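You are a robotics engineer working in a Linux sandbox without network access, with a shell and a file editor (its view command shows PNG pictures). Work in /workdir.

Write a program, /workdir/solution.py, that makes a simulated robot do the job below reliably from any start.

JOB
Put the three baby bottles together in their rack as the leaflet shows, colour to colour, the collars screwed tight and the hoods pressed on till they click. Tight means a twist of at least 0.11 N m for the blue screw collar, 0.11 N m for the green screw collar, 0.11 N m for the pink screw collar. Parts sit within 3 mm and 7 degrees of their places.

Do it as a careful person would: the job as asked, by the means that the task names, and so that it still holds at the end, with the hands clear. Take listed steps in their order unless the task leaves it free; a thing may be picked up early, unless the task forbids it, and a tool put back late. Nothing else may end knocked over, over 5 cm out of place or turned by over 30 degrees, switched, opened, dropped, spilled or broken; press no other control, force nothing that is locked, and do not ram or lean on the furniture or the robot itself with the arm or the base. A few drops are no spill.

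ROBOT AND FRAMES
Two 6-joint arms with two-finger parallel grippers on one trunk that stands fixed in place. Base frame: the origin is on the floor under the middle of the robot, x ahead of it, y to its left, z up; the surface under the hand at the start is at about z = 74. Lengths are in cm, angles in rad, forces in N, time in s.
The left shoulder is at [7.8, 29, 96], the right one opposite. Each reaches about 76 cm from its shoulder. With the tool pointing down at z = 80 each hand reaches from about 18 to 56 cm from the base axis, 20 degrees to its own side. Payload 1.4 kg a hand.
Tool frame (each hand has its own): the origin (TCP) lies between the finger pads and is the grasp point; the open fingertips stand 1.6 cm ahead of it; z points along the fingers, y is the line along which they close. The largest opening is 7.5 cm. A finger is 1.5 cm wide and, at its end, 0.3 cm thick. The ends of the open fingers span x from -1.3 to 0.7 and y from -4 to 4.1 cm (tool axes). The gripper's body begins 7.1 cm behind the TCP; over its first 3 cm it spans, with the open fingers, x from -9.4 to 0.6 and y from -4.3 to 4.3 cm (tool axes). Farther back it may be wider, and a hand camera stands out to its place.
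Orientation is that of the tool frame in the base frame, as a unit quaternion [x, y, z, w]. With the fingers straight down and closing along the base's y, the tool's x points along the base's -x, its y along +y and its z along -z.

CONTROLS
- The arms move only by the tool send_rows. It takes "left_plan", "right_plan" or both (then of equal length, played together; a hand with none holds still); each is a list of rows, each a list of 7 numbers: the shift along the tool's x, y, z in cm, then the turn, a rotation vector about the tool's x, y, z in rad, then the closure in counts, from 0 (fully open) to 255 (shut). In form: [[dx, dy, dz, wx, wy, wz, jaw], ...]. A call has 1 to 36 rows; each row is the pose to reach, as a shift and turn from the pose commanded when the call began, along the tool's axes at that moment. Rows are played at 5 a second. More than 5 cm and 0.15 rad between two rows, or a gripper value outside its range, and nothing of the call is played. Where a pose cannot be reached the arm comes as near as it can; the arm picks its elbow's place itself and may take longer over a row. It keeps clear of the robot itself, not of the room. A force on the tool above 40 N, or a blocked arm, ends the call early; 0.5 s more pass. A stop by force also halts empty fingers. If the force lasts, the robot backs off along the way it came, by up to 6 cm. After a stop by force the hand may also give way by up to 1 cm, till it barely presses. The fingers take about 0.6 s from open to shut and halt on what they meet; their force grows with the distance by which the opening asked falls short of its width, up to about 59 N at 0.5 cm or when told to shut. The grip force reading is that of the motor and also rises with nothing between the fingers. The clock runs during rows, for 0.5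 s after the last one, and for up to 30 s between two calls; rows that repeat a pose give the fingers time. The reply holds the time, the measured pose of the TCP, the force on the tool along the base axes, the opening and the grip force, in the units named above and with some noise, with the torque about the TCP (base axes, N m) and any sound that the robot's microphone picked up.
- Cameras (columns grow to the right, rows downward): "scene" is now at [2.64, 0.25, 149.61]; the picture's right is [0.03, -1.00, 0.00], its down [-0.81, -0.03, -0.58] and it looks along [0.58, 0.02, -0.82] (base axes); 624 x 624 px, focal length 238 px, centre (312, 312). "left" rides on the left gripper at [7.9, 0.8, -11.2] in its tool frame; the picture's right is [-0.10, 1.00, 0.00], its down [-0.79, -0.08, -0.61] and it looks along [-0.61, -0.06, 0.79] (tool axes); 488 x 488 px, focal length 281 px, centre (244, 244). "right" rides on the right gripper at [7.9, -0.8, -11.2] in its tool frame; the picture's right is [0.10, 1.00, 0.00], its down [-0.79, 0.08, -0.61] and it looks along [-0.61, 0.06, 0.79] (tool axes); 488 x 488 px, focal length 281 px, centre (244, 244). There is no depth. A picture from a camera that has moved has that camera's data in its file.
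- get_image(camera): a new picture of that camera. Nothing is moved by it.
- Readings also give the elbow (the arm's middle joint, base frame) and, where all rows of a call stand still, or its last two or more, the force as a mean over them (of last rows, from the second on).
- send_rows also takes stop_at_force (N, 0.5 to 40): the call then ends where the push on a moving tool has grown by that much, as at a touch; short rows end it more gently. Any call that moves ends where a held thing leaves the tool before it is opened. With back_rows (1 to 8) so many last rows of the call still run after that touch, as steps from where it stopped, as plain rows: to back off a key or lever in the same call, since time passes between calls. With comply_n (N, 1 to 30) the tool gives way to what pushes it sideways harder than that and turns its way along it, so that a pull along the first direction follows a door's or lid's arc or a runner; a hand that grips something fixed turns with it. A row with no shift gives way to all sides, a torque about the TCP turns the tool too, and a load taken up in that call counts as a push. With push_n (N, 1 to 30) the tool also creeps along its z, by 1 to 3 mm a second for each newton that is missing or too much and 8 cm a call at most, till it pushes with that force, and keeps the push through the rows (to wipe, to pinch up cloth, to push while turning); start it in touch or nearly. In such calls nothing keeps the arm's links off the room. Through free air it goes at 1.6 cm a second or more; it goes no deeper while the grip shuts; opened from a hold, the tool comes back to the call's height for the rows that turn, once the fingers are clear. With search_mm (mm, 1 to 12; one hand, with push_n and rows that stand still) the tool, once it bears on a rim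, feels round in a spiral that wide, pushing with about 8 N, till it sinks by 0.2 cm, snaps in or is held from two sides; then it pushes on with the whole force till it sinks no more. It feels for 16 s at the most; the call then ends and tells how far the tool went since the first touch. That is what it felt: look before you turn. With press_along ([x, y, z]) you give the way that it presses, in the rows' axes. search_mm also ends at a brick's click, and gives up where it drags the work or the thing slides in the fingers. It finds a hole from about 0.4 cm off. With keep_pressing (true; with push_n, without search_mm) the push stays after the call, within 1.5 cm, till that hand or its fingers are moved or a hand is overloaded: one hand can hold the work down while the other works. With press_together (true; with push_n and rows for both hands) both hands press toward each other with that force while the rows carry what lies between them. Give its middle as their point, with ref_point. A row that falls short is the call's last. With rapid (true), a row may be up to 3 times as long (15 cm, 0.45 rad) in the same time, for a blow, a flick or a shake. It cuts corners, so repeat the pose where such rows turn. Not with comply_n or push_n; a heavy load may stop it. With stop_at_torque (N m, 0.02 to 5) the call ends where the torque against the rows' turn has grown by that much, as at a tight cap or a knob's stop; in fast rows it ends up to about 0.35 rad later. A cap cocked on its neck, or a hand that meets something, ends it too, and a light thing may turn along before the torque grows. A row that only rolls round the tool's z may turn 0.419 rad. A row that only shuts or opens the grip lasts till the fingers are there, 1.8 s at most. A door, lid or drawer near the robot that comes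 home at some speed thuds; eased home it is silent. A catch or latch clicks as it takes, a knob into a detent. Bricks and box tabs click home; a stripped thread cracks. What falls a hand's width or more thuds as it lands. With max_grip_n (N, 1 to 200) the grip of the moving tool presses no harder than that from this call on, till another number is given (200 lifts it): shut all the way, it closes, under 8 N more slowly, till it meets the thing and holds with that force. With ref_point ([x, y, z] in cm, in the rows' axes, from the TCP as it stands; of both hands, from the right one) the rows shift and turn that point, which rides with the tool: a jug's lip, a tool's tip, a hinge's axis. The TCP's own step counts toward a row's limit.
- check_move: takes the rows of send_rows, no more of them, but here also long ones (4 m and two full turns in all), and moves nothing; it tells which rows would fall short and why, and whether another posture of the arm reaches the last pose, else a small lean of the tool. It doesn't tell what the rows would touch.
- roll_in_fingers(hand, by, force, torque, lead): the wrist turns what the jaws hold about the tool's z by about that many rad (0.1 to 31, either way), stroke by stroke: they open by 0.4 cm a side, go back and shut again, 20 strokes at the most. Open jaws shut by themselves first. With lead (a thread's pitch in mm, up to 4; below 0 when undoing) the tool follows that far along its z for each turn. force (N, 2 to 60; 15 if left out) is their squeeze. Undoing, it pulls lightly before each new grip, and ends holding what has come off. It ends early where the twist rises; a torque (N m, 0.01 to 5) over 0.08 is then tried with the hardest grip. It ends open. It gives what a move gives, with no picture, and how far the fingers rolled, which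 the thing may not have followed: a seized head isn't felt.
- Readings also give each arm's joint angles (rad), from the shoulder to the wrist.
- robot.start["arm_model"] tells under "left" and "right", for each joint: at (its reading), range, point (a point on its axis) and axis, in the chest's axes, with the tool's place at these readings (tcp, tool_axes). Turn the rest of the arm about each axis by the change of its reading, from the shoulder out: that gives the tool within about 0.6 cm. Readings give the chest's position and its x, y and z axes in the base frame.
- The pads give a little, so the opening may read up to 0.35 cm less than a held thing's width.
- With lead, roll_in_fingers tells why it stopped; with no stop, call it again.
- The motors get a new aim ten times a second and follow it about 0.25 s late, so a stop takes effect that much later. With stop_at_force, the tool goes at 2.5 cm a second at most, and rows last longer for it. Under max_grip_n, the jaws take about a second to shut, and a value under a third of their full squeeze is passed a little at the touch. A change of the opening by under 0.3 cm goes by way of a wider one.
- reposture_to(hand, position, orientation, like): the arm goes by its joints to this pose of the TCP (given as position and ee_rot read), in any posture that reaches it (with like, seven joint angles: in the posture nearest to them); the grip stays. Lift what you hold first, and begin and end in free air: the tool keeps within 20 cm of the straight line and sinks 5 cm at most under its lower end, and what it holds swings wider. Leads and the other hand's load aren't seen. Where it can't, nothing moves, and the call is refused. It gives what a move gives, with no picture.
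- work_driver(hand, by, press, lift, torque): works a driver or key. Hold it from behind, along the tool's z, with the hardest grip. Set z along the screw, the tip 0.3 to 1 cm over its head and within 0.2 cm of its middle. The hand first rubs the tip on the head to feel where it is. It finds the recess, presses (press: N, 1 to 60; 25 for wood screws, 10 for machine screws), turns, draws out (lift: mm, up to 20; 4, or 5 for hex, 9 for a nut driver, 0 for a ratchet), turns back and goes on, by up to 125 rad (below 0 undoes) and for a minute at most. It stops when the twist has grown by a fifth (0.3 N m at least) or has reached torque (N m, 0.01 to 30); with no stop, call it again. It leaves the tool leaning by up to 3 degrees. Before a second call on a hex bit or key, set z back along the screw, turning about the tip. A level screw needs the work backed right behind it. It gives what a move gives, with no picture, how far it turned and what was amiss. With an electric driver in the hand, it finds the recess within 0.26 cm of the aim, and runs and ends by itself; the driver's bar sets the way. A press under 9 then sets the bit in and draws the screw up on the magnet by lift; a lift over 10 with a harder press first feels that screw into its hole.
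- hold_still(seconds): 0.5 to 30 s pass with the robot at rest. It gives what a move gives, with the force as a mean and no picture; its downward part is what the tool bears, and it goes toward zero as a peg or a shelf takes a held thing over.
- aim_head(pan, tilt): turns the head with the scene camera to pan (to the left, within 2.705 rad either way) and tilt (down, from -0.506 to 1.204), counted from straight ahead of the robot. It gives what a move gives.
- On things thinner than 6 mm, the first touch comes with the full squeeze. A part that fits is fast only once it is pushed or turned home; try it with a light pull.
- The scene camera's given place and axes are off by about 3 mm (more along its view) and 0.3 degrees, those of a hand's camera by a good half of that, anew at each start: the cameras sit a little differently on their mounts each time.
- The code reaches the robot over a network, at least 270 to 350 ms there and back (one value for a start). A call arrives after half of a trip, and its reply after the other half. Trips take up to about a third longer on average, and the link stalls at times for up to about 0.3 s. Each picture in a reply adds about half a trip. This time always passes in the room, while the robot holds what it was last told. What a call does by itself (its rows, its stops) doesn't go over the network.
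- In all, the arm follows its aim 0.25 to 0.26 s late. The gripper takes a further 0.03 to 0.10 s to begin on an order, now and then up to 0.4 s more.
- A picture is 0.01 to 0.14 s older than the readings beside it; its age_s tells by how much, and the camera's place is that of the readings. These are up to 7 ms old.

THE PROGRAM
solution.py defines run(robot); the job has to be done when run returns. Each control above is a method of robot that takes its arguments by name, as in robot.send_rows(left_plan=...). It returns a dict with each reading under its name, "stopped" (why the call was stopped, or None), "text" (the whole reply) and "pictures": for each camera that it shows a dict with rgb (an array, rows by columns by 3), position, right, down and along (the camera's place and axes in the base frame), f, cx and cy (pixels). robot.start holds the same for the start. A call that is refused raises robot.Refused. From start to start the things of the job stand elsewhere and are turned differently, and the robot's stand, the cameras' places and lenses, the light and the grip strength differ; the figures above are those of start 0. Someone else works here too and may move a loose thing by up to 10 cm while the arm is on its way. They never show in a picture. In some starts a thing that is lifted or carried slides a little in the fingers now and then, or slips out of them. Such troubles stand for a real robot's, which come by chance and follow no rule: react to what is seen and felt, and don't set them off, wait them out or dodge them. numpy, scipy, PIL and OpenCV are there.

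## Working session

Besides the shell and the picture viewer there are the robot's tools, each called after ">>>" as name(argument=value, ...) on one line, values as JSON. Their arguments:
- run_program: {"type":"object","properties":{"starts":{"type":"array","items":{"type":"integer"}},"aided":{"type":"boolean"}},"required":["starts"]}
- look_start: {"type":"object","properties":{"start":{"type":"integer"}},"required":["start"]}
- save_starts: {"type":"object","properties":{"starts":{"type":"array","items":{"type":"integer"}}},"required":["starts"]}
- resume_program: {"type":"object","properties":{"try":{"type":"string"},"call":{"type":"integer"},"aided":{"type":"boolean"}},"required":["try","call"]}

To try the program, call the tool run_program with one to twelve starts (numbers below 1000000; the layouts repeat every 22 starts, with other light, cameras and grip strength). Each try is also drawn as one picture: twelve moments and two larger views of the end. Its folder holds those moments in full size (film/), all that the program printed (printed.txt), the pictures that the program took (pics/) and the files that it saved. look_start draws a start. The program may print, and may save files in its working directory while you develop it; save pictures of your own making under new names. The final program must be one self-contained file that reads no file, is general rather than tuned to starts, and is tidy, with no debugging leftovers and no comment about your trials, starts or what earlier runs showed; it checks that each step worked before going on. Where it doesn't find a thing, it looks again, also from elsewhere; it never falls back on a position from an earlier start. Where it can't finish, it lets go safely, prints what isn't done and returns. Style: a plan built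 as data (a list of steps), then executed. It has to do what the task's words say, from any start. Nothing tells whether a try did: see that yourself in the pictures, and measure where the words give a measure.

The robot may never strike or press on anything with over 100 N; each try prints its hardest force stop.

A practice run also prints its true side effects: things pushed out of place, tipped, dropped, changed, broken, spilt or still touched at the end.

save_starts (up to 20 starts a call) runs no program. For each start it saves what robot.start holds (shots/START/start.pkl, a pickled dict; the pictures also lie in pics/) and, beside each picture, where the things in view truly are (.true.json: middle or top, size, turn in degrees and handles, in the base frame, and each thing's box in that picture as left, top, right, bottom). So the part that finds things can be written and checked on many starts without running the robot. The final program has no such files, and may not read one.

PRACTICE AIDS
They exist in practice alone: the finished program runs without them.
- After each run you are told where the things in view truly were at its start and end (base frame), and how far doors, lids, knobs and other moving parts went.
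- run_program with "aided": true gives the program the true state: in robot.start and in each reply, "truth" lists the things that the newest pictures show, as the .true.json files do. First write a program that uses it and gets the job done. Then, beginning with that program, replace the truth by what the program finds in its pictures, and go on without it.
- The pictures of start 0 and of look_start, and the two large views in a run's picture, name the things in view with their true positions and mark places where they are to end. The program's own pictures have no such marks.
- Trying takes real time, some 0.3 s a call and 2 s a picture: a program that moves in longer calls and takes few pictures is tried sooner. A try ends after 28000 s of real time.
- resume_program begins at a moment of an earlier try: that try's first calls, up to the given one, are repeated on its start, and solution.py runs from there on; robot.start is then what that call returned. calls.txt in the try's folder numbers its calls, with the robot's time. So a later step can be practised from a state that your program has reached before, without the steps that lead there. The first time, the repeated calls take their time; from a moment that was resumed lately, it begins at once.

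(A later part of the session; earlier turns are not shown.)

```bash
cd /workdir && cat src/70_planner.py src/50_arm.py
```

```text
# ---------------------------------------------------------------------------
# Choosing how to take a part to its seat: at once, or by way of free spots where it is gripped anew.
# ---------------------------------------------------------------------------

# Where a part may be pinched: a height on its axis, how far ahead of the TCP that point lies, the width there and a cost.
PINCHES = {
    "bottle": [(6.4, 0.3, 5.1, 0), (9.3, 0.7, 4.2, 0.6), (2.5, 0.3, 5.08, 1.5)],
    "tube": [(7.8, 0.5, 4.02, 0), (7.8, 1.0, 4.02, 0.6), (4.2, 0.7, 0.82, 1.4), (4.2, 0.95, 0.82, 2.2), (2.4, 1.05, 0.82, 4.5)],
    "insert": [(1.62, 1.05, 2.22, 0), (1.8, 1.2, 2.22, 2), (1.1, 1.05, 2.22, 0.3), (-0.05, 1.05, 1.8, 1.5)],
    "teat": [(1.7, 0.8, 3.14, 0), (2.2, 1.2, 3.14, 1.5), (4.1, 1.2, 1.15, 3)],
    "collar": [(1.45, 0.7, 5.06, 0), (0.8, 0.7, 5.06, 0.5), (2.0, 1.3, 5.06, 2), (2.6, 1.6, 4.28, 4)],
    "hood": [(2.4, 0.4, 4.93, 0), (3.3, 1.3, 4.85, 2), (3.3, 1.9, 4.8, 4)],
}
LEANS = rad(np.sort(np.r_[np.arange(-174, 181, 6), 57, 63]))
SPINS = rad(np.arange(0, 360, 7.5))
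PAD = np.array([p for p in grid(np.linspace(-5.4, 0.6, 61), [0], np.linspace(-3.5, 1.6, 35)) if p[0] > 0.92 * p[2] - 2.08])

# Where the hand halts and looks on the way to a seat (back from it, above it), and from how high a part may be let fall into it.
STATIONS = {
    "bottle": [(0, 5.0), (0, 2.9)],
    "tube": [(6, 10.5), (0, 9.6), (0, 3.6)],
    "insert": [(0, 3.6), (0, 1.7)],
    "teat": [(0, 4.4), (0, 2.5)],
    "collar": [(0, 7.5), (0, 2.5)],
    "hood": [(0, 6.4), (0, 1.6)],
}
FALLS = {"bottle": 0, "tube": 2.2, "insert": 0.3, "teat": 0.3, "collar": 0, "hood": 0}
RELAY_COST, TOUCHING, SPARE, LIFT = 3.0, 0.12, 1.2, 4.0

Leg = namedtuple("Leg", "arm grip width doubt target rest fall final")


def crowding(gaps):
    return np.where(gaps < TOUCHING, np.inf, 3 * np.maximum(1.2 - gaps, 0) ** 2)


def opening(width):
    return np.minimum(OPEN, width + SPARE)


def pinch_pose(height, ahead, lean):
    return shift(0, 0, height) @ rot(1, np.pi - lean) @ shift(0, 0, -ahead)


def approach(tools, points):
    """The shifts by which each tool pose is drawn back, between its own z and straight up, till it is clear of the points."""
    x, z = tools[..., :3, 0], tools[..., :3, 2]
    way = unit(x * x[..., 2:] + z * (z[..., 2:] - 1))
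    return way * (3.5 + (way @ points.T).max(-1) - (way * pos(tools)).sum(-1))[..., None]


def over_seat(tools, back, height):
    return shift(height * UP - back * unit(tools[..., :3, 2] * [1, 1, 0])) @ tools


def effort(arm, tools):
    """Postures for a stack of rows of tool poses, and what each column of them costs, obstacles aside."""
    q, margin = arm.solve(tools)
    margin, tilt = margin.min(0), np.arccos(-tools[0, :, 2, 2].clip(-1, 1))
    cost = 60 * np.maximum(0.25 - margin, 0) ** 2 + 0.5 * tilt ** 2 + 0.1 * (q[0, :, 4:] ** 2).sum(1) + 4 * tools[0, :, 2, 1] ** 2
    cost += 4 * np.maximum(1.1 - q[0, :, 2], 0) ** 2
    return q, np.where(margin > 0.04, cost, np.inf)


def hindrance(world, arm, q, width, ignore):
    """What the obstacles add to the cost of each column of postures."""
    gaps = world.clearances(arm, q.reshape(-1, 6), width, ignore=ignore).reshape(q.shape[:2] + (-1,)).min(0)
    return crowding(gaps[:, 1:]).sum(1) + np.where(gaps[:, 0] < TOUCHING, np.inf, 0)


class Holds:
    """The ways to pinch a part, each the tool's pose on it but for a spin about its axis; a held part's own comes last."""

    def __init__(self, thing, slapdash=False):
        shape, count = thing.shape, len(LEANS)
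        height, ahead, self.widths, self.costs = np.repeat(PINCHES[thing.kind], count, 0).T
        self.poses = pinch_pose(height, ahead, np.resize(LEANS, len(height)))
        misfit = abs(2 * shape.breadth(apply(self.poses, PAD)).max(1) - self.widths)
        body = (shape.distance(apply(self.poses, HAND_SPHERES[:, :3])) - HAND_SPHERES[:, 3]).min(1)
        self.costs = np.where((misfit < 0.16) & (body > 0.6), self.costs, np.inf)
        if thing.holder:
            thing.local = thing.local @ rot(2, -np.arctan2(thing.local[1, 0], thing.local[1, 1]))
            self.own = len(self.poses) + abs(LEANS).argmin()
            self.poses = np.vstack([self.poses, shift(shape.middle) @ rot(1, LEANS) @ shift(-shape.middle) @ inv(thing.local)])
            self.widths = np.r_[self.widths, np.full(count, thing.holder.width + 0.1)]
            self.costs = np.r_[self.costs, np.where(LEANS == 0, thing.holder.doubt, np.inf)]
        # A squat part may be set down somewhat tilted; the tool then stands as for a neighbouring lean.
        index = np.arange(len(self.poses))[:, None]
        most = 7 if slapdash else 3 if shape.height < 6 else 1
        steps = np.arange(-most, most + 1)
        self.tilted = index - index % count + (index + steps) % count
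        self.tilt_costs = 0.2 * steps ** 2


class Site:
    """A pose that a part has or might be given, and what each hold costs there: first a bound, then in full."""

    def __init__(self, planner, pose, toll=np.inf, falls=None):
        self.planner, self.pose, self.toll, self.falls = planner, pose, toll, falls
        self.points = apply(pose, planner.thing.shape.rims[::3])
        holds, world = planner.holds, planner.world
        tools = pose @ rot(2, SPINS) @ holds.poses[:, None]
        self.bounds = np.full((2,) + tools.shape[:2], np.inf)
        useful = np.isfinite(holds.costs[holds.tilted]).any(1) if falls is None else np.isfinite(holds.costs + falls)
        hold, spin = np.nonzero(useful[:, None] & (tools[..., 2, 2] < 0.25) & (abs(tools[..., 2, 1]) < 0.8))
        for k, arm in enumerate(world.arms):
            poses = self.stages(tools[hold, spin], hold)[[0, -1]]
            spread = np.outer(opening(holds.widths[hold]) / 2, np.sign(arm.extremes[:, 1]) * (arm.extremes[:, 2] > 0))
            tips = apply(poses[0], arm.extremes[:, :3] + spread[..., None] * [0, 1, 0])
            gap = (tips[..., 2] - arm.extremes[:, 3] - floor_under(tips, world.furniture)).min(1)
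            able = (gap > TOUCHING) & (backward(arm.base, poses[0])[1] > -0.2)
            if able.any():
                self.bounds[k, hold[able], spin[able]] = effort(arm, poses[:, able])[1] + crowding(gap[able] + 0.3)
        if falls is not None:
            self.bounds += (holds.costs + falls)[:, None]
        self.costs, self.spins = self.bounds.min(2), {}
        self.price_putting()

    def stages(self, tools, hold):
        """The tool's poses on the way in and out, the lowest first."""
        if self.falls is None:
            back = approach(tools, self.points)
            return shift(np.array([0 * back, 0.2 * back, 0.5 * back, LIFT * UP + 0 * back, back])) @ tools
        heights = [(0, self.falls[hold, None]), (0, 1.5 + self.falls[hold, None])] + STATIONS[self.planner.thing.kind][::-1]
        return np.array([over_seat(tools, back, height) for back, height in heights])

    def price_putting(self):
        holds = self.planner.holds
        self.put_costs = self.toll + (self.costs if self.falls is not None else (self.costs[:, holds.tilted] + holds.tilt_costs).min(2))

    def examine(self, k, hold):
        """The full cost of one hold by one arm."""
        if (k, hold) not in self.spins:
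            planner, spins = self.planner, np.flatnonzero(np.isfinite(self.bounds[k, hold]))
            arm, ignore = planner.world.arms[k], [planner.thing] + planner.stack * (self.falls is not None)
            q = arm.solve(self.stages(self.pose @ rot(2, SPINS[spins]) @ planner.holds.poses[hold], np.full(len(spins), hold)))[0]
            costs = self.bounds[k, hold, spins] + hindrance(planner.world, arm, q, opening(planner.holds.widths[hold]), ignore)
            self.costs[k, hold], self.spins[k, hold] = costs.min(), SPINS[spins[costs.argmin()]]
            self.price_putting()
        return self.costs[k, hold]


class Planner:
    """Finds the cheapest chain of grips that takes a thing to its seat on a stack or, given none, to any free spot."""

    def __init__(self, world, thing, seat=None, stack=()):
        self.world, self.thing, self.seat, self.stack, self.holds = world, thing, seat, list(stack), Holds(thing, seat is None and thing.holder)
        if not thing.holder:
            thing.local = along(pos(thing.local), thing.local[:3, 2])
        self.sites = [Site(self, thing.pose())] + ([] if seat is None else [Site(self, seat, 0, self.falls())])
        if thing.holder:
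            start, own = self.sites[0], (world.arms.index(thing.holder), self.holds.own)
            start.costs[:] = np.inf
            start.costs[own] = start.spins[own] = 0

    def falls(self):
        """From how high each hold has to let the thing fall, so that the hand stays off the stack."""
        limit, holds = FALLS[self.thing.kind], self.holds
        fingers = apply(holds.poses @ shift(0, holds.widths / 2, 0), FINGER_POINTS)
        hand = np.concatenate([fingers, apply(holds.poses, self.world.arms[0].spheres[:, :3])], 1)
        radii = np.r_[np.zeros(len(FINGER_POINTS)), self.world.arms[0].spheres[:, 3] + 0.4]
        falls, clear = np.full(len(hand), np.inf), np.ones(len(hand), bool)
        for height in np.r_[np.arange(limit + 2, limit, -0.25), np.linspace(limit, 0, 1 + int(limit / 0.1))]:
            for other in self.stack:
                clear &= (other.distance(apply(shift(0, 0, height) @ self.seat, hand)) - radii).min(1) > TOUCHING
            falls[clear & (height <= limit)] = height
        return falls

    def add_relays(self):
        """For each way in which the thing could be laid down, add a few level spots with room round them."""
        world, thing, shape = self.world, self.thing, self.thing.shape
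        spots = world.spots(1.5, margin=-4)
        others = cKDTree(np.vstack([apply(other.pose() @ piece.offset, piece.shape.skin)[:, :2] for other in world.things
                                    if other is not thing for piece in other.pieces if isinstance(piece.shape, Lathe)]))
        wishes = np.vstack([pos(world.rack.local) + grid([-12], [0, 13, -13, 30, -30], [0]), pos(world.rack.local) + grid([4], [30, -30], [0]),
                            thing.middle()])
        stands = thing.pose()[2, 2] > 0.8 and thing.kind != "tube" and not thing.holder
        for tilt, odds in STANCES[thing.kind]:
            if (tilt == 180 and not (thing.holder and shape.height < 3)) or (tilt and stands):
                continue
            for heading in rad(np.arange(0, 360 if 0 < tilt < 180 else 1, 30)):
                attitude = rot(2, heading) @ rot(1, rad(tilt)) @ shift(-shape.middle)
                foot = spots[:, None] + apply(attitude, shape.skin[::1 + len(shape.skin) // 70]) * [1.15, 1.15, 0]
                level = np.flatnonzero(np.ptp(floor_under(foot, world.furniture), axis=1) == 0)
                room = np.minimum(others.query(foot[level, :, :2])[0], world.leaflet.distance(foot[level])).min(1)
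                worth = np.where(room > 1.5, np.minimum(room, 7), -np.inf) - 0.3 * norm(spots[level] - wishes[:, None])
                for best in set(worth.argmax(1)) if np.isfinite(worth).any() else ():
                    self.sites.append(Site(self, rested(shape, shift(spots[level[best]]) @ attitude, world.furniture), RELAY_COST + 50 * odds))

    def shortest(self):
        """The chain that is cheapest by what is known so far, as (site, arm, hold, next site) for each leg."""
        take, put = np.array([site.costs for site in self.sites]) + self.holds.costs, np.array([site.put_costs for site in self.sites])
        ends = np.arange(len(take)) > 0 if self.seat is None else np.arange(len(take)) == 1
        onward, rounds = np.where(ends, 0, np.inf), []
        for _ in range(4 if (~ends).sum() > 1 else 1):
            after = put + onward[:, None, None]
            rounds.append((take + after.min(0), after))
            onward = np.where(ends, 0, rounds[-1][0].min((1, 2)))
        site, chain = 0, []
        for total, after in rounds[::-1]:
            if not ends[site]:
                k, hold = np.unravel_index(total[site].argmin(), total[site].shape)
                chain.append((self.sites[site], k, hold, self.sites[site := after[:, k, hold].argmin()]))
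        return onward[0], chain

    def price(self, site, k, hold, goal):
        """The full cost of a leg, and the leg as it would be carried out."""
        holds, final = self.holds, goal.falls is not None
        tilt = len(holds.tilt_costs) // 2 if final else (goal.costs[k, holds.tilted[hold]] + holds.tilt_costs).argmin()
        last = holds.tilted[hold, tilt]
        cost = site.examine(k, hold) + holds.costs[hold] + goal.toll + goal.examine(k, last) + holds.tilt_costs[tilt]
        target = rot(2, goal.spins[k, last]) @ holds.poses[last] @ inv(holds.poses[hold])
        return cost, Leg(self.world.arms[k], rot(2, site.spins[k, hold]) @ holds.poses[hold], holds.widths[hold], holds.costs[hold],
                         target if final else rested(self.thing.shape, goal.pose @ target, self.world.furniture), goal.pose,
                         goal.falls[hold] if final else 0.05, final)

    def cheapest(self):
        """The cost and the legs of a chain that is as good as the best."""
        best = np.inf, []
        while True:
            bound, chain = self.shortest()
            if bound >= best[0] * 0.93 - 0.2:
                return best
            costs, legs = zip(*[self.price(*link) for link in chain])
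            if sum(costs) < best[0]:
                best = sum(costs), legs

    def first_leg(self):
        cost, legs = self.cheapest()
        if cost > 7:
            self.add_relays()
            cost, legs = self.cheapest()
        return legs[0] if legs else None
# ---------------------------------------------------------------------------
# An arm: where its tool truly is, and how to move it in spite of its friction.
# ---------------------------------------------------------------------------

ERROR_SPREAD = np.r_[rad([0.7, 4, 5, 5, 1.0, 3.5]), [0.2] * 15, [0.15] * 3, [rad(0.5)] * 3]
STIFFNESS = np.array([72, 72, 72, 17.5, 9, 9.0])
STICK_SLIP = np.array([0.002, 0.004, 0.006, 0.003, 0.0025, 0.003])
SUBSETS = grid(*[(0, 1)] * 6)
SHOULDER = np.eye(6)[1]
OPEN = 7.5

# A joint trails its motor's reading by the play of its gear and by a share of the lead that the command has.
PLAY = np.array([0.00215, 0, 0, 0, 0, 0])
GIVE = np.array([0.05, 0.058, 0.02, 0.03, 0.08, 0.07])


class Arm:
    def __init__(self, robot, name, side):
        self.robot, self.name, self.side, self.partner = robot, name, side, None
        self.base = np.array([6.0, 30.0 * side, 96.0])
        self.error = np.zeros(len(ERROR_SPREAD))
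        self.mount = Mount()
        self.held = self.work = None
        self.gripped = self.doubt = self.jaw = 0.0
        self.reading = self.command = self.play = np.zeros(6)
        self.extra_lead, self.lessons = np.zeros((2, 2, 6))
        self.read(robot.start, lost=True)
        self.seen_at = self.q
        self.camera = inv(forward(self.base, self.reading)) @ camera_pose(robot.start["pictures"][name])
        self.spheres = np.vstack([HAND_SPHERES, [8.4, 0.8 * side, -11.9, 1.75]])
        self.extremes = np.vstack([grid([0.6, -0.65], [-0.35, 0.35], [1.58], [0]), grid([-9], [-3.6, 3.6], [-6.4], [1.1]), self.spheres[-1]])

    def read(self, reply, lost=False):
        """Take in a reply; lost means that the robot has put the measured pose in place of its command."""
        angles = np.delete(reply[self.name + "_joint angles"], 2)
        q = (angles - [0, 0, 0, 0, np.pi / 2, 0]) * [-self.side, 1, 1, 1, -self.side, -self.side]
        J = jacobian(self.base, q)[:3]
        q += J.T @ np.linalg.solve(J @ J.T + 400 * np.eye(3), reply[self.name + "_position"] - pos(forward(self.base, q)))
        self.play, self.reading = np.clip(self.play + q - self.reading, -PLAY, PLAY), q
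        if lost:
            self.command, self.adrift = q, True
        self.q = q - self.play - GIVE * (self.command - q)
        self.width = reply[self.name + "_grip_width"]
        self.force = np.array(reply[self.name + "_wrist_force"])
        self.torque = np.array(reply[self.name + "_wrist_torque"])
        if self.work and ("snap" in reply["text"] or "click" in reply["text"]):
            self.work.clicked = True

    # The tool's true pose follows from offsets of the joints, a smooth field and a local rest.

    def error_prior(self):
        """The offsets of the joints mostly turn the tool: in the usual posture they shift it little."""
        cov = np.diag(ERROR_SPREAD ** 2)
        link = np.pad(jacobian(self.base, np.array([0, 0.3, 1.75, 1.05, 0, 0]))[:3], ((0, 0), (0, len(cov) - 6)))
        return cov - cov @ link.T @ np.linalg.solve(link @ cov @ link.T + 0.4 ** 2 * np.eye(3), link @ cov)

    def field(self, q):
        M = np.zeros(q.shape[:-1] + (6, len(ERROR_SPREAD) - 6))
        terms = [1 + 0 * q[..., 0], q[..., 0] + 0.3 * self.side, 2 * (q[..., 1:4].sum(-1) - 2.6), q[..., 4], q[..., 2] - 1.4]
        M[..., :3, :-6] = np.concatenate([axes(rot(2, q[..., 0])) * term[..., None, None] for term in terms], -1)
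        M[..., -6:] = np.eye(6)
        return M

    def error_map(self, q):
        return np.concatenate([jacobian(self.base, q + self.error[:6]), self.field(q)], -1)

    def nudge(self, d):
        self.error = self.error + d

    def age(self, estimate):
        """The local rest holds only near the posture where it was seen."""
        moved = difference(forward(self.base, self.seen_at), forward(self.base, self.q))
        keep = np.ones(len(self.error))
        keep[-6:] = np.exp(-(0.3 + norm(moved[:3]) + 20 * norm(moved[3:])) / 25)
        self.error = self.error * keep
        estimate.loosen(self, ERROR_SPREAD * np.sqrt(1 - keep ** 2), keep)
        self.seen_at = self.q

    def tool(self, q=None):
        q = self.q if q is None else q
        return displaced(forward(self.base, q + self.error[:6]), self.field(q) @ self.error[6:])

    def solve(self, T):
        """The joint angles at which the tool truly is at T, and their margin."""
        q, margin = backward(self.base, T)
        for _ in range(2):
            q, margin = backward(self.base, displaced(T, -self.field(q) @ self.error[6:]))
            q = q - self.error[:6]
        return q, np.minimum(margin, slack(q))

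    def links(self, q):
        """Spheres along the upper arm, the forearm and the wrist."""
        joints = skeleton(self.base, q + self.error[:6])
        spots = [(0, 0.6, 4.5), (0, 0.8, 4.5), (0, 1, 6.5), (1, 0.2, 6.5), (1, 0.4, 5.5), (1, 0.6, 5), (1, 0.8, 4.5), (1, 1, 5), (2, 0.6, 4.5), (2, 1, 4)]
        return np.stack([joints[..., k, :] * (1 - t) + joints[..., k + 1, :] * t for k, t, _ in spots], -2), np.array([r for *_, r in spots])

    def send(self, commands, jaws=None, **options):
        """Play commanded joint angles."""
        jaws = [self.jaw] * len(commands) if jaws is None else jaws
        rows, last = [], self.command
        for q, jaw in zip(np.clip(commands, JOINT_LOW + [0, 0, 0.3, 0, 0, 0], JOINT_HIGH), jaws):
            step = difference(forward(self.base, last), forward(self.base, q))
            pieces = int(max(norm(step[:3]) / 4.6, norm(step[3:]) / 0.14)) + 1
            rows += [(last + (q - last) * k / pieces, jaw) for k in range(1, pieces + 1)]
            last = q
        for start in range(0, len(rows), 36):
            joints, jaws = zip(*rows[start:start + 36])
            steps = inv(forward(self.base, self.command)) @ forward(self.base, np.array(joints))
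            plan = np.c_[pos(steps), turn_vector(axes(steps)), jaws].tolist()
            reply = self.robot.send_rows(**{self.name + "_plan": plan}, **options)
            self.command, self.jaw = joints[-1], jaws[-1]
            stopped = reply["stopped"] or ("short by" in reply["text"] and "out of reach")
            self.read(reply, lost=bool(stopped))
            if stopped:
                self.partner.read(reply, lost=True)
                raise Trouble(f"the {self.name} arm was stopped: {stopped}")

    def anchor(self):
        """Where the robot's command is known only roughly, set it anew."""
        if self.adrift:
            pose, self.command, self.adrift = forward(self.base, self.reading), self.reading, False
            self.read(self.robot.reposture_to(hand=self.name, position=pos(pose).tolist(), orientation=Rotation.from_matrix(axes(pose)).as_quat().tolist()))

    def lead(self, q, heading):
        """How far ahead of each joint its command has to be for it to slide that way (0: to stay put)."""
        reach = norm(skeleton(0, q)[:, :2])
        friction = np.array([5.9, max(14, 0.66 * reach[2]), 16.5, 12.5 + 0.7 * abs(reach[3] - reach[2]), 11.5 + 6 * abs(q[4]), 13.8])
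        sag = np.array([0, -2.5, -4, 0.5, 0, 0])
        back, ahead = self.extra_lead
        return (sag + heading * friction) * (1 + GIVE) / 1000 + heading * PLAY + (back * (1 - heading) + ahead * (1 + heading)) / 2

    def load(self, q, force):
        """How far beyond q the command has to lie for the TCP to push with this force."""
        return np.asarray(force) @ jacobian(self.base, q + self.error[:6])[..., :3, :] * (1 + GIVE) / STIFFNESS / 100

    def follow(self, path, load=0.0, jaws=None, rest=1, free=True):
        """Move the joints along path; from a short, free move, learn what lead they turned out to need."""
        before, last, heading, commands = self.q, self.q, np.zeros(6), []
        far = abs(path[-1] - before).max() > 0.25
        if far:
            self.extra_lead, self.lessons = 0.6 * self.extra_lead, 0 * self.lessons
        for q in path:
            moving = abs(q - last) > 0.0008
            heading, last = np.where(moving, np.sign(q - last), heading), np.where(moving, q, last)
            commands.append(q + self.lead(q, heading))
        commands = list(np.array(commands) + load)
        self.send(commands + commands[-1:] * rest, None if jaws is None else list(jaws) + list(jaws[-1:]) * rest)
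        if free and not far:
            driven, stuck = np.array([heading < 0, heading > 0]), abs(self.q - before) < 0.3 * abs(path[-1] - before)
            gain = np.where(stuck, 0.65, np.maximum(1 / (1.5 + self.lessons), 0.3))
            self.extra_lead = np.clip(self.extra_lead + driven * gain * np.clip(path[-1] - self.q, -0.012, 0.012), -0.02, 0.02)
            self.lessons = self.lessons + driven

    def joint_path(self, waypoints):
        """Rows through joint waypoints, easing in and out."""
        waypoints = np.vstack([self.q, waypoints])
        dense = np.vstack([np.linspace(a, b, 12, endpoint=False) for a, b in zip(waypoints[:-1], waypoints[1:])] + [waypoints[-1:]])
        poses = forward(self.base, dense)
        steps = difference(poses[:-1], poses[1:])
        length = np.r_[0, np.cumsum(np.maximum(norm(steps[:, :3]) / 4.2, norm(steps[:, 3:]) / 0.125) + 1e-6)]
        pace = np.ones(int(length[-1]) + 2)
        pace[[0, -1]] = 0.5
        marks = np.cumsum(pace) / pace.sum() * length[-1]
        return np.stack([np.interp(marks, length, column) for column in dense.T], 1)

    def straight(self, goal, step=1.0):
        """Joint angles along the straight way from the tool's pose to goal, slowing down at the end."""
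        start = self.tool()
        d = difference(start, goal)
        pace = np.r_[np.ones(int(max(norm(d[:3]) / step, norm(d[3:]) / 0.1)) + 1), 0.55, 0.2]
        path, margin = self.solve(displaced(start, d * (np.cumsum(pace) / pace.sum())[:, None]))
        if margin.min() < 0:
            raise Trouble("the way is out of reach")
        return path

    def withdraw(self, way):
        """Shift the tool by way, or by as much of that as is within reach."""
        path, margin = self.solve(shift(np.linspace(0, 1, 3 + int(norm(way) / 1.2))[1:, None] * way) @ self.tool())
        path = path[np.cumprod(margin > 0.02) > 0]
        if len(path):
            self.follow(path)

    def settle(self, goal, tolerance, height, tries, point=(0, 0, 0), way=UP, free=True):
        """Creep up on goal with as few joints as will bring a point of the tool there; a miss along way counts as height."""
        weights = np.diag(1 / np.array([tolerance, tolerance, height, rad(2), rad(2), rad(5)]))
        weights[:2, 2] = -way[:2] / way[2] / tolerance
        for _ in range(tries):
            here = self.tool() @ shift(point)
            miss = weights @ difference(here, goal @ shift(point))
            if norm(miss) < 1:
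                break
            J = weights @ difference(here, self.tool(self.q + 1e-4 * np.eye(6)) @ shift(point)).T / 1e-4
            parts = J * SUBSETS[:, None]
            moves = np.linalg.solve(np.swapaxes(parts, 1, 2) @ parts + 300 * np.eye(6), (miss @ parts)[..., None])[..., 0]
            cost = norm(miss - moves @ J.T) ** 2 + SUBSETS @ ((J * STICK_SLIP) ** 2).sum(0)
            cost[slack(self.q + moves) < 0.02] = np.inf
            if not SUBSETS[cost.argmin()].any():
                break
            self.follow(self.q + moves[cost.argmin()] * np.array([[0.6], [1]]), rest=0, free=free)

    def arc(self, point):
        """How a point of the tool shifts as the shoulder alone turns, and that turn, for each cm that the point rises."""
        way = np.diff(pos(self.tool(self.q + np.outer([0, 1e-4], SHOULDER)) @ shift(point)), axis=0)[0]
        return way / way[2], 1e-4 / way[2] * SHOULDER

    def dip(self, point, depths):
        """Lower a point of the tool through these depths by the shoulder alone, till it bears on something."""
        start, turn = self.q[1], self.arc(point)[1][1]
        for k, depth in enumerate(depths):
            before = self.q[1]
            self.follow(self.q + np.outer([0.6, 1], SHOULDER) * (start - depth * turn - before), rest=0, free=False)
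            if k and (before - self.q[1]) / turn < 0.4 * (depth - depths[k - 1]):
                break

    def sweep(self, path, force):
        """Bear down with this force, and go on doing so along path."""
        load = self.load(path, -force * UP)
        self.send(self.q + np.outer([0.25, 0.5, 0.75, 1], load[0]))
        self.follow(path, load, free=False)

    def relax(self):
        """Take the strain out of the joints."""
        self.send(self.q + np.outer([0.6, 0.3, 0], self.command - self.q))

    def wriggle(self, goal, force):
        """Bear down toward goal with this force to spare, going round in small circles."""
        start, turns = self.tool(), np.linspace(0, 2, 13)[1:]
        moves = np.outer(np.minimum(turns, 1), difference(start, goal))
        moves[:, :2] += 0.25 * np.minimum(1, 2.5 - 2.5 * abs(turns - 1))[:, None] * rot(2, 2 * np.pi * turns)[:, :2, 0]
        path = self.solve(displaced(start, moves))[0]
        self.follow(np.vstack([path, path[-1] + 0.002 * SHOULDER]), self.load(self.q, -force * UP), free=False)

    def jaw_for(self, width):
        return float(np.clip(255 * (1 - (width - 0.05) / OPEN), 0, 255))

    def close(self, force):
        """Shut the fingers on whatever lies between them; a part that shifts under them may halt the first go."""
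        for _ in range(2):
            with suppress(Trouble):
                return self.send([self.command] * 2, [255] * 2, max_grip_n=force)

    def open(self, width):
        """Open the fingers where the hand stands; the robot then takes the measured pose for its command."""
        self.send([self.reading])
        self.command, self.adrift = self.reading, True
        self.send([self.command] * 2, [self.jaw_for(width)] * 2)
```

```bash
cd /workdir && cat src/20_shapes.py; cat devhook.py | head -120
```

```text
# ---------------------------------------------------------------------------
# Shapes: their visible edges, what they hide and how far a point is from them.
# Tangents run so that the shape lies on the same side of every outer edge.
# ---------------------------------------------------------------------------

CREASE, BODY, BAND = range(3)


class Lathe:
    """A body of revolution about z; its section runs out along the bottom, up and in again."""

    CELL, PAD = 0.05, 7.0

    def __init__(self, section, band=None, ball=None):
        self.section = np.array(section + section[:1], float)
        self.band, self.ball = band, ball
        self.radius, self.height = self.section.max(0)
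        self.middle = np.array([0, 0, self.height / 2])
        self.reach = np.hypot(self.radius, self.height / 2)
        self.runs = np.diff(self.section, axis=0)
        self.normals = unit(self.runs[:, ::-1] * [1, -1])
        core = self.section[:-1] - 0.012 * (self.normals + np.roll(self.normals, 1, 0)) * (self.section[:-1, :1] > 0)
        self.core = np.vstack([core, core[:1]])
        size = ((np.array([self.height + 2 * self.PAD, self.radius + self.PAD])) / self.CELL).astype(int)
        solid = cv2.fillPoly(np.zeros(size, "u1"), [np.round((self.section + [0, self.PAD]) / self.CELL).astype("i4")], 1)
        self.field = self.CELL * (cv2.distanceTransform(1 - solid, cv2.DIST_L2, 5) - cv2.distanceTransform(solid, cv2.DIST_L2, 5))
        self.girths = self.CELL * (solid * np.arange(size[1])).max(1)
        self.rims = self.circles(self.section[cv2.convexHull(self.section.astype("f4"), returnPoints=False)[:, 0]], 0.7)
        self.skin = self.circles(np.vstack([along_line(self.section, 1.1)[0], self.section]), 1.1)
        self.skin = self.skin[np.unique(np.round(self.skin / 1.1), axis=0, return_index=True)[1]]

    @staticmethod
    def circles(rings, step):
        turns = [np.linspace(0, 2 * np.pi, max(4, int(2 * np.pi * r / step)), endpoint=False) for r, _ in rings]
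        return np.vstack([np.stack([r * np.cos(a), r * np.sin(a), z + 0 * a], 1) for (r, z), a in zip(rings, turns) if r > 0])

    def distance(self, points):
        r = np.hypot(points[..., 0], points[..., 1]) / self.CELL + 0.5
        z = (points[..., 2] + self.PAD) / self.CELL + 0.5
        rows, columns = self.field.shape
        return self.field[np.clip(z, 0, rows - 1).astype(int), np.clip(r, 0, columns - 1).astype(int)]

    def girth(self, points):
        return self.girths[np.clip((points[..., 2] + self.PAD) / self.CELL + 0.5, 0, len(self.girths) - 1).astype(int)]

    def breadth(self, points):
        """How far the body extends along y, to either side, at points of its xz plane."""
        return np.sqrt(np.maximum(self.girth(points) ** 2 - points[..., 0] ** 2, 0))

    def holds(self, points):
        """Whether points lie in the body or its hollow."""
        return norm(points[..., :2]) < self.girth(points)

    def hides(self, points, eye):
        """Whether the body lies between each point and the eye."""
        D, far = unit(eye - points), norm(eye - points)[:, None]
        (r0, z0), (dr, dz) = self.core[:-1].T, np.diff(self.core, axis=0).T
        dz = np.where(abs(dz) < 1e-4, 1e-4, dz)
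        e, f = r0 + dr / dz * (points[:, 2:] - z0), dr / dz * D[:, 2:]
        a = (D[:, :2] ** 2).sum(1)[:, None] - f * f + 1e-12
        b = (points[:, :2] * D[:, :2]).sum(1)[:, None] - e * f
        square = b * b - a * ((points[:, :2] ** 2).sum(1)[:, None] - e * e)
        t = (np.array([-1, 1])[:, None, None] * np.sqrt(np.maximum(square, 0)) - b) / a
        part = (points[:, 2:] + t * D[:, 2:] - z0) / dz
        return ((square > 0) & (part >= 0) & (part <= 1) & (t > 0.06) & (t < far)).any((0, 2))

    def edges(self, eye, step):
        """Points, tangents and sorts of the outline, the creases and the band's borders as the eye sees them."""
        off, bearing = np.hypot(*eye[:2]) + 1e-9, np.arctan2(eye[1], eye[0])
        rows = []

        def circle(r, z, normals, sharp, outward, sort):
            count = max(6, int(2 * np.pi * r / step))
            a = (np.arange(count) + 0.5) * 2 * np.pi / count
            front, back = (n[0] * (off * np.cos(a) - r) + n[1] * (eye[2] - z) > 0 for n in normals)
            block = np.tile([r, z, 0, 0, 0, 1.0, *outward, 0], (count, 1))
            block[:, 2], block[:, 8] = a, np.where(front != back, BODY, sort)
            rows.append(block[(front != back) | (front & sharp)])

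        for i, (start, run, n) in enumerate(zip(self.section, self.runs, self.normals)):
            cosine = (start[0] - n[1] * (eye[2] - start[1]) / n[0]) / off if abs(n[0]) > 1e-6 and start[0] + run[0] / 2 > 0 else 2
            if abs(cosine) < 1:
                points, tangents = along_line([start, start + run], step)
                banded = (self.band[0] < points[:, 1]) & (points[:, 1] < self.band[1]) if self.band else np.zeros(len(points))
                for sign in (1, -1):
                    rows.append(np.c_[points, np.full(len(points), sign * np.arccos(cosine)), tangents,
                                      np.tile([0, *n], (len(points), 1)), BODY + banded])
            if start[0] > 0:
                circle(*start, (self.normals[i - 1], n), self.normals[i - 1] @ n < 0.64, unit(self.normals[i - 1] + n), CREASE)
        for z, way in zip(self.band or (), (-1, 1)):
            circle(self.radius + 0.01, z, [(1, 0), (1, 0)], True, (0, way), BAND)
        r, z, a, dr, dz, round_, nr, nz, sorts = np.vstack(rows).T
        c, s = np.cos(a + bearing), np.sin(a + bearing)
        points, tangents = np.stack([r * c, r * s, z], 1), np.stack([dr * c - round_ * s, dr * s + round_ * c, dz], 1)
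        across = unit(np.cross(tangents, points - eye))
        way = np.where((across * np.stack([nr * c, nr * s, nz], 1)).sum(1) < 0, -1, 1)[:, None]
        sorts[(sorts == BODY) & self.hides(points + 0.2 * way * across + 0.3 * unit(eye - points), 2 * points - eye)] = CREASE
        shown = ~self.hides(points, eye)
        return points[shown], (tangents * way)[shown], sorts[shown].astype(int)


class Slab:
    """A box that stands on z = 0 with its middle over the origin."""

    def __init__(self, *size):
        self.half = np.array(size, float) / 2
        self.height = size[2]
        self.middle, self.reach = self.half * UP, norm(self.half)

    def distance(self, points):
        out = abs(points - self.middle) - self.half
        return norm(np.maximum(out, 0)) + np.minimum(out.max(-1), 0)

    def edges(self, eye, step):
        corners = self.half[:2] * np.array([[1, 1], [1, -1], [-1, -1], [-1, 1], [1, 1]])
        lines = []
        for a, b in zip(corners[:-1], corners[1:]):
            z = 0 if (a + b) @ (eye[:2] - a) > 0 else self.height
            lines.append(along_line([[*a, z], [*b, z]], 2 * step))
        points, tangents = map(np.vstack, zip(*lines))
        return points, tangents, np.full(len(points), BODY)


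# A ball is the height and radius of the plainest blob of a part.
SHAPES = {
    "bottle": Lathe([(0, 0), (2.2, 0), (2.56, 0.42), (2.54, 7.55), (2.05, 8.35), (2.05, 9.8), (1.77, 9.8), (1.77, 8.25), (2.28, 7.2), (2.28, 0.3),
                     (0, 0.3)], band=(3.1, 5.7), ball=(4.4, 2.5)),
    "tube": Lathe([(0, 0), (0.4, 0), (0.4, 5.32), (1.64, 6.75), (1.64, 7.76), (2.02, 7.76), (2.02, 7.96), (1.22, 7.96), (1.22, 8.92),
                   (0.97, 8.92), (0.97, 7.95), (0, 7.95)], ball=(7.3, 1.8)),
    "insert": Lathe([(0, 0), (0.88, 0), (0.88, 0.85), (1.1, 0.85), (1.1, 1.7), (0, 1.7)], ball=(0.9, 1.15)),
    "teat": Lathe([(0, 0), (2.03, 0), (2.03, 0.3), (1.57, 0.3), (1.57, 2.23), (1.1, 2.88), (0.57, 3.5), (0.57, 4.3), (0.45, 4.62), (0, 4.7)],
                  ball=(1.2, 2.0)),
    "collar": Lathe([(2.19, 0), (2.51, 0), (2.55, 1.88), (2.12, 1.88), (2.12, 2.55), (1.6, 2.55), (1.6, 1.68), (2.19, 1.68)], ball=(1.2, 2.55)),
    "hood": Lathe([(0, 0), (2.49, 0), (2.45, 1.35), (2.43, 3.0), (2.19, 4.17), (1.59, 4.78), (0, 4.8)], ball=(2.2, 2.8)),
}
RING = Lathe([(2.65, 0.8), (3.08, 0.8), (3.08, 2.8), (2.82, 2.8), (2.65, 2.5)])
POST = Lathe([(0, 0.8), (1.0, 0.8), (1.0, 4.8), (0.55, 4.8), (0.55, 2.0), (0, 2.0)])
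PLATE, BOARD, LEAFLET = Slab(9.5, 28, 0.8), Slab(30, 24.5, 0.8), Slab(30, 42, 0.5)

# Tints on the red-green and yellow-blue axes, counted from the grey of the table; (0, 0) stands for none.
TINTS = {"blue": (-0.58, -0.66), "green": (-0.68, 0.26), "pink": (0.76, 0.04), "insert": (0.63, 1.05), "teat": (0.22, 0.44),
         "tube": (-0.06, -0.1), "bottle": (-0.05, -0.1), "board": (0.33, 0.59), None: (0, 0)}
COLOURS = ("blue", "green", "pink")


class Piece:
    """A shape at an offset, with a tint for each sort of its edges."""

    def __init__(self, shape, offset=(0, 0, 0), body=None, band=None, depth=1.0):
        self.shape, self.offset = shape, shift(offset)
        self.tints = depth * np.array([TINTS[None], TINTS[body], TINTS[band]])


class Thing:
    """A rigid thing; its pose is in the tool's frame while it is held."""

    def __init__(self, kind, pose, colour=None, pieces=None):
        self.kind, self.colour, self.local = kind, colour, pose
        self.pieces = pieces or [Piece(SHAPES[kind], body=kind if kind in TINTS else colour, band=colour, depth=0.45 if kind == "hood" else 1)]
        self.shape = self.pieces[0].shape
        self.holder, self.inspections = None, 0
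        self.seated = self.clicked = False

    def __str__(self):
        return f"{self.colour} {self.kind}" if self.colour else self.kind

    def pose(self):
        return self.holder.tool() @ self.local if self.holder else self.local

    def point(self, height):
        return pos(self.pose() @ shift(0, 0, height))

    def middle(self):
        return self.point(self.shape.height / 2)

    def nudge(self, d):
        self.local = displaced(self.local, d)

    def scatter(self, spread):
        """The covariance of the pose under shifts and turns of this spread, about the TCP if held, else about the middle."""
        link = np.eye(6)
        link[:3, 3:] = np.cross(np.eye(3), pos(self.local) - (0 if self.holder else self.middle())).T
        return link @ np.diag(np.square(spread)) @ link.T

    def distance(self, points):
        return np.min([piece.shape.distance(apply(inv(self.pose() @ piece.offset), points)) for piece in self.pieces], 0)


# The gripper in its tool frame: the outline of a finger (y counts from its pad) and spheres (x, y, z, radius).
FINGER_OUTLINE = np.array([[0.62, 1.78, -3.78], [0.59, 0.75, -1.24], [0.57, 0.26, 1.51], [0.5, 0.01, 1.5], [-0.52, 0, 1.48], [-1.79, 0.01, 0.09],
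                           [-4.18, 0.17, -2.57]])
FINGER_HULL = np.vstack([FINGER_OUTLINE, [[0.7, 3.3, -5.6], [0.7, 0, -5.6], [-5.3, 0, -3.5], [-9.5, 0, -5.4], [-9.5, 3.0, -5.6]]])
FINGER_END = grid([0.6, -0.65], [0, 0.35], [1.58])
FINGER_POINTS = np.vstack([FINGER_END, FINGER_END.mean(0)] + [along_line(line, step)[0] for line, step in (
    ([[0.6, 0, 1.6], [0.7, 0, -5.5]], 1.0), ([[0.6, 0.35, 1.6], [0.65, 0.6, -0.4], [0.7, 1.3, -2.3], [0.7, 3.0, -5.5]], 0.9),
    ([[-0.65, 0, 1.6], [-5.4, 0, -3.5], [-9.5, 0, -5.4]], 1.2), ([[-0.65, 0.35, 1.6], [-2.9, 0.7, -0.8], [-5.4, 1.7, -3.5], [-9.0, 2.8, -5.4]], 1.2),
    ([[-0.4, 0.5, 0.6], [-2.0, 1.6, -2.5], [-4.0, 3.0, -5.5]], 1.4))])
HAND_SPHERES = np.vstack([
    np.c_[grid(np.linspace(-9, 0, 5), np.linspace(-3.6, 3.6, 5), [-6.4]), np.full(25, 1.1)],
    np.c_[grid([-8, -4.4, -0.8], [-2.8, 2.8], [-7.8]), np.full(6, 2.0)],
    [[-4.4, 0, z, 3.6] for z in (-10.5, -13.5, -16.5, -19)],
    [[x, 0, -12.2, 1.4] for x in (0, 2, 4, 6)]])


def finger_points(points, width):
    return np.vstack([(points + [0, width / 2, 0]) * [1, side, 1] for side in (1, -1)])
# ---- development hook ----
import pickle, os, time as _time, traceback, zlib
np.set_printoptions(precision=2, suppress=True, linewidth=200)
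import sys as _sys, types as _types
_S = _types.ModuleType('S'); _sys.modules['S'] = _S
for _n, _v in list(globals().items()):
    if isinstance(_v, type) and _v.__module__ == __name__:
        _v.__module__ = 'S'; setattr(_S, _n, _v)
LOG = open('log.txt', 'a', buffering=1)
def log(*a): print(*a, file=LOG)
class Rec:
    def __init__(s, r, n=0): s.r = r; s.start = r.start; s.Refused = r.Refused; s.n = n; s.t = 0; s.truth = None; s.f = open('calls.pkl', 'ab')
    def __getattr__(s, k):
        def call(**a):
            try: r = getattr(s.r, k)(**a)
            except s.Refused as e: log(f'  #{s.n} !! REFUSED', k, e); raise
            s.n += 1; s.t = r.get('time', s.t)
            if r.get('truth') and k == 'get_image': s.truth = r['truth']
            extra = [l for l in r['text'].split('\n') if not l.startswith(('left_', 'right_', 'time', 'chest', 'head', 'left joints', 'right joints', 'taken'))]
            if extra or r.get('stopped'): log(f'  #{s.n} t={s.t} !!', r.get('stopped') or '', *extra)
            s.last = r
            return r
        return call
def _shared(): return dict(SHAPES, RING=RING, POST=POST, PLATE=PLATE, BOARD=BOARD, LEAFLET=LEAFLET)
def snapshot(obj, name):
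    ids = {id(v): k for k, v in _shared().items()}
    class P(pickle.Pickler):
        def persistent_id(s, o): return 'robot' if isinstance(o, Rec) else ids.get(id(o))
    with open(name, 'wb') as f: P(f).dump(obj)
def restore(name, robot=None):
    class U(pickle.Unpickler):
        def persistent_load(s, k): return robot if k == 'robot' else _shared()[k]
    return U(open(name, 'rb')).load()
def overlay(fit, rgb, sc=2):
    v = fit.view; im = cv2.resize(np.ascontiguousarray(rgb[..., ::-1]), None, fx=sc, fy=sc, interpolation=cv2.INTER_CUBIC)
    for t in fit.things:
        P = fit.edges(t)[0]
        if len(P):
            col = (0, 0, 255) if fit.support.get(t, 0) < .5 else (0, 255, 255)
            for a, b in (v.project(P) + .5) * sc:
                if 0 <= a < im.shape[1] - 1 and 0 <= b < im.shape[0] - 1: im[int(b):int(b) + 2, int(a):int(a) + 2] = col
    return im
_follow = Arm.follow
def follow(s, path, load=0.0, *a, **k):
    q0, sag = s.q, s.extra_lead.copy(); _follow(s, path, load, *a, **k)
    pickle.dump(dict(n=s.robot.n, arm=s.name, q0=q0, path=np.array(path), cmd=s.command, q=s.q, sag=sag, reading=s.reading, load=load, F=s.force, T=s.torque, held=str(s.held)), s.robot.f); s.robot.f.flush()
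    d = difference(s.tool(path[-1]), s.tool())
    log(f'  #{s.robot.n} t={s.robot.t} {s.name[0]} {len(path)}r at', pos(s.tool()), 'miss', d[:3], 'dq', np.round((s.q - path[-1]) * 1e3).astype(int), 'F', s.force, 'T', s.torque, 'w', s.width)
Arm.follow = follow
_view = World.view
PIC = [None]
def view(s, arm=None):
    os.makedirs('snap', exist_ok=True); rob = s.robot
    v = _view(s, arm); p = PIC[0] = rob.last['pictures'][arm.name if arm else 'scene']
    snapshot((s, arm, dict(p, rgb=cv2.imencode('.png', p['rgb'])[1]), rob.truth), f'snap/{rob.n:04d}.pkl')
    return v
World.view = view
_commit = Fit.commit
def tilt_of(T): return np.degrees(angle_between(T[:3, 2], UP))
def commit(s):
    _commit(s); w = s.view; rob = ROBOT[0]
    cv2.imwrite(f'snap/{rob.n:04d}.jpg', overlay(s, PIC[0]['rgb']))
    msg = ''
    if w.arm:
        d = w.arm.error_map(w.q) @ s.total[s.estimate.blocks[w.arm]]; msg = f'{w.arm.name[0]} dp {d[:3]} dw {np.degrees(d[3:]).round(1)}'
    moved = [f'{t}:{s.total[s.estimate.blocks[t]][:3]}/{np.degrees(norm(s.total[s.estimate.blocks[t]][3:])):.0f}d s{s.support[t]:.2f}n{s.count[t]}' for t in sorted(s.things, key=lambda t: t is not FOCUS[0]) if t is FOCUS[0] or norm(s.total[s.estimate.blocks[t]][:3]) > .3]
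    log(f'  #{rob.n} LOOK q={s.quality():.2f} n={sum(s.count.values())}', msg, *moved[:3], truth_note(FOCUS[0]))
Fit.commit = commit
ROBOT = [None]; FOCUS = [None]
def kind_of(n): return 'hood' if 'hood' in n else n.split()[-1]
def truth_note(thing):
    if thing is None: return ''
    c = [t for t in ROBOT[0].truth or [] if kind_of(t['name']) == thing.kind and norm(thing.middle() - t['centre']) < 4]
    return ' '.join(f"ERR {thing.middle() - t['centre']} t{tilt_of(thing.pose()):.0f}/{t['tilt']}" for t in c)
def wrap(cls, name, before=None, after=None):
    f = getattr(cls, name)
    def g(*a, **k):
        if before: before(*a)
        r = f(*a, **k)
        if after: after(r, *a)
        return r
    setattr(cls, name, g)
def say(leg): return f"{leg.arm.name} lean {np.degrees(np.arctan2(-leg.grip[2,0],-leg.grip[2,2])):.0f} w{leg.width:.2f} d{leg.doubt:g} final {leg.final} fall {leg.fall:.2f} rest {pos(leg.rest)} t{tilt_of(leg.rest):.0f}"
def focus(j, t, leg, *a, what=''): FOCUS[0] = t; log(what, t, t.middle(), f't{tilt_of(t.pose()):.0f}', say(leg))
for _n in ('pick', 'set_down', 'set_in'): wrap(Job, _n, lambda *a, _n=_n: focus(*a, what=_n.upper()))
for _n in ('screw', 'press'): wrap(Job, _n, lambda j, k, c: FOCUS.__setitem__(0, j.stacks[c][k]))
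wrap(Planner, 'cheapest', after=lambda r, p: r[0] > 7 and log(f'   plan {p.thing} cost {r[0]:.1f} legs {len(r[1])} sites {len(p.sites)}'))
wrap(Job, 'seek', after=lambda r, j, t, v, rad_, least: log(f'   seek {t} r{rad_} -> {r:.2f}', t.middle(), f't{tilt_of(t.pose()):.0f}'))
wrap(Job, 'sits', after=lambda r, j, t, c, *a: log('   sits', r, t, t.middle() - pos(j.seat_of(t.kind, c)) - t.shape.middle, f't{tilt_of(t.pose()):.1f}', *a))
wrap(Arm, 'dip', before=lambda a, p, d: a.held and log('   DIP', np.array(d), 'offset', JOB[0].offset_now(a.held)), after=lambda r, a, p, d: a.held and log('   dipped', JOB[0].offset_now(a.held)))
wrap(Arm, 'wriggle', before=lambda a, g, f: log('   WRIGGLE'))
wrap(Job, 'draw_near', before=lambda j, t: (FOCUS.__setitem__(0, t), log('DRAW', t, t.middle())))
wrap(Job, 'inspect', after=lambda r, j, t: log('INSPECTED', t, t.middle(), f't{tilt_of(t.pose()):.0f}', truth_note(t)))
wrap(Job, 'let_go', before=lambda j, a: log('LET_GO', a.held))
JOB = [None]; COL = [None]
wrap(Job, 'enter', before=lambda j, t, leg, c, g: (JOB.__setitem__(0, j), COL.__setitem__(0, c)), after=lambda r, j, t, *a: log('   ENTER', t, r))
Job.offset_now = lambda j, t: t.point(0) - pos(j.seat_of(t.kind, COL[0]))
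_second = World.second_guess
def second_guess(s, fit, doubted, item, cov, merit, *flip):
    m = merit(fit); r = _second(s, fit, doubted, item, cov, merit, *flip); log(f'   second guess {"FLIP " * len(flip)}{item if isinstance(item, Thing) else "arm"} {m:.2f} ->', f'{merit(r):.2f} TAKEN' if r is not fit else 'kept'); return r
World.second_guess = second_guess
wrap(Job, 'stance_at', after=lambda r, *a: log('   stance', r[0].name, f'lean {np.degrees(np.arccos(-r[1][2,2])):.0f}', np.degrees(r[2][[0, -1]])))
wrap(Arm, 'close', after=lambda r, a, f: log(f'  #{a.robot.n} closed', a.width, a.robot.last.get(a.name + '_grasp_force')))
wrap(Job, 'search', after=lambda r, j, v: log('FOUND', *[f'{t}{t.middle()[:2].round().astype(int)}t{tilt_of(t.pose()):.0f}' for t in j.world.things if t.kind in SHAPES and not t.seated], 'MISSING', dict(j.missing())))
_attempt = attempt
def attempt(job, skill, *a):
    n = job.robot.n; log('STEP', skill, *a, f'#{n} t={job.robot.t} cpu={_time.process_time():.0f}')
    snapshot((job, (skill, *a)), f'step{n:04d}.pkl')
    r = _attempt(job, skill, *a)
    if r: log('TROUBLE', skill, *a, r); log(''.join(traceback.format_tb(r.__traceback__)[1:]).count('\n') and ' < '.join(f'{f.name}:{f.lineno}' for f in traceback.extract_tb(r.__traceback__) if f.name != 'g'))
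    return r
_run = run
def run(robot):
    ROBOT[0] = Rec(robot)
    try: _run(ROBOT[0])
    except Exception as e: log('CRASH', traceback.format_exc()); print('CRASH', repr(e))
    log('END', f't={ROBOT[0].t} cpu={_time.process_time():.0f}', 'MB', __import__('resource').getrusage(0).ru_maxrss // 1024)
def resume(robot, run_, n, until=None):
    rob = ROBOT[0] = Rec(robot, n); job, step = restore(f'/workdir/runs/{run_}/step{n:04d}.pkl', rob)
    job.world.floor = TABLE
```

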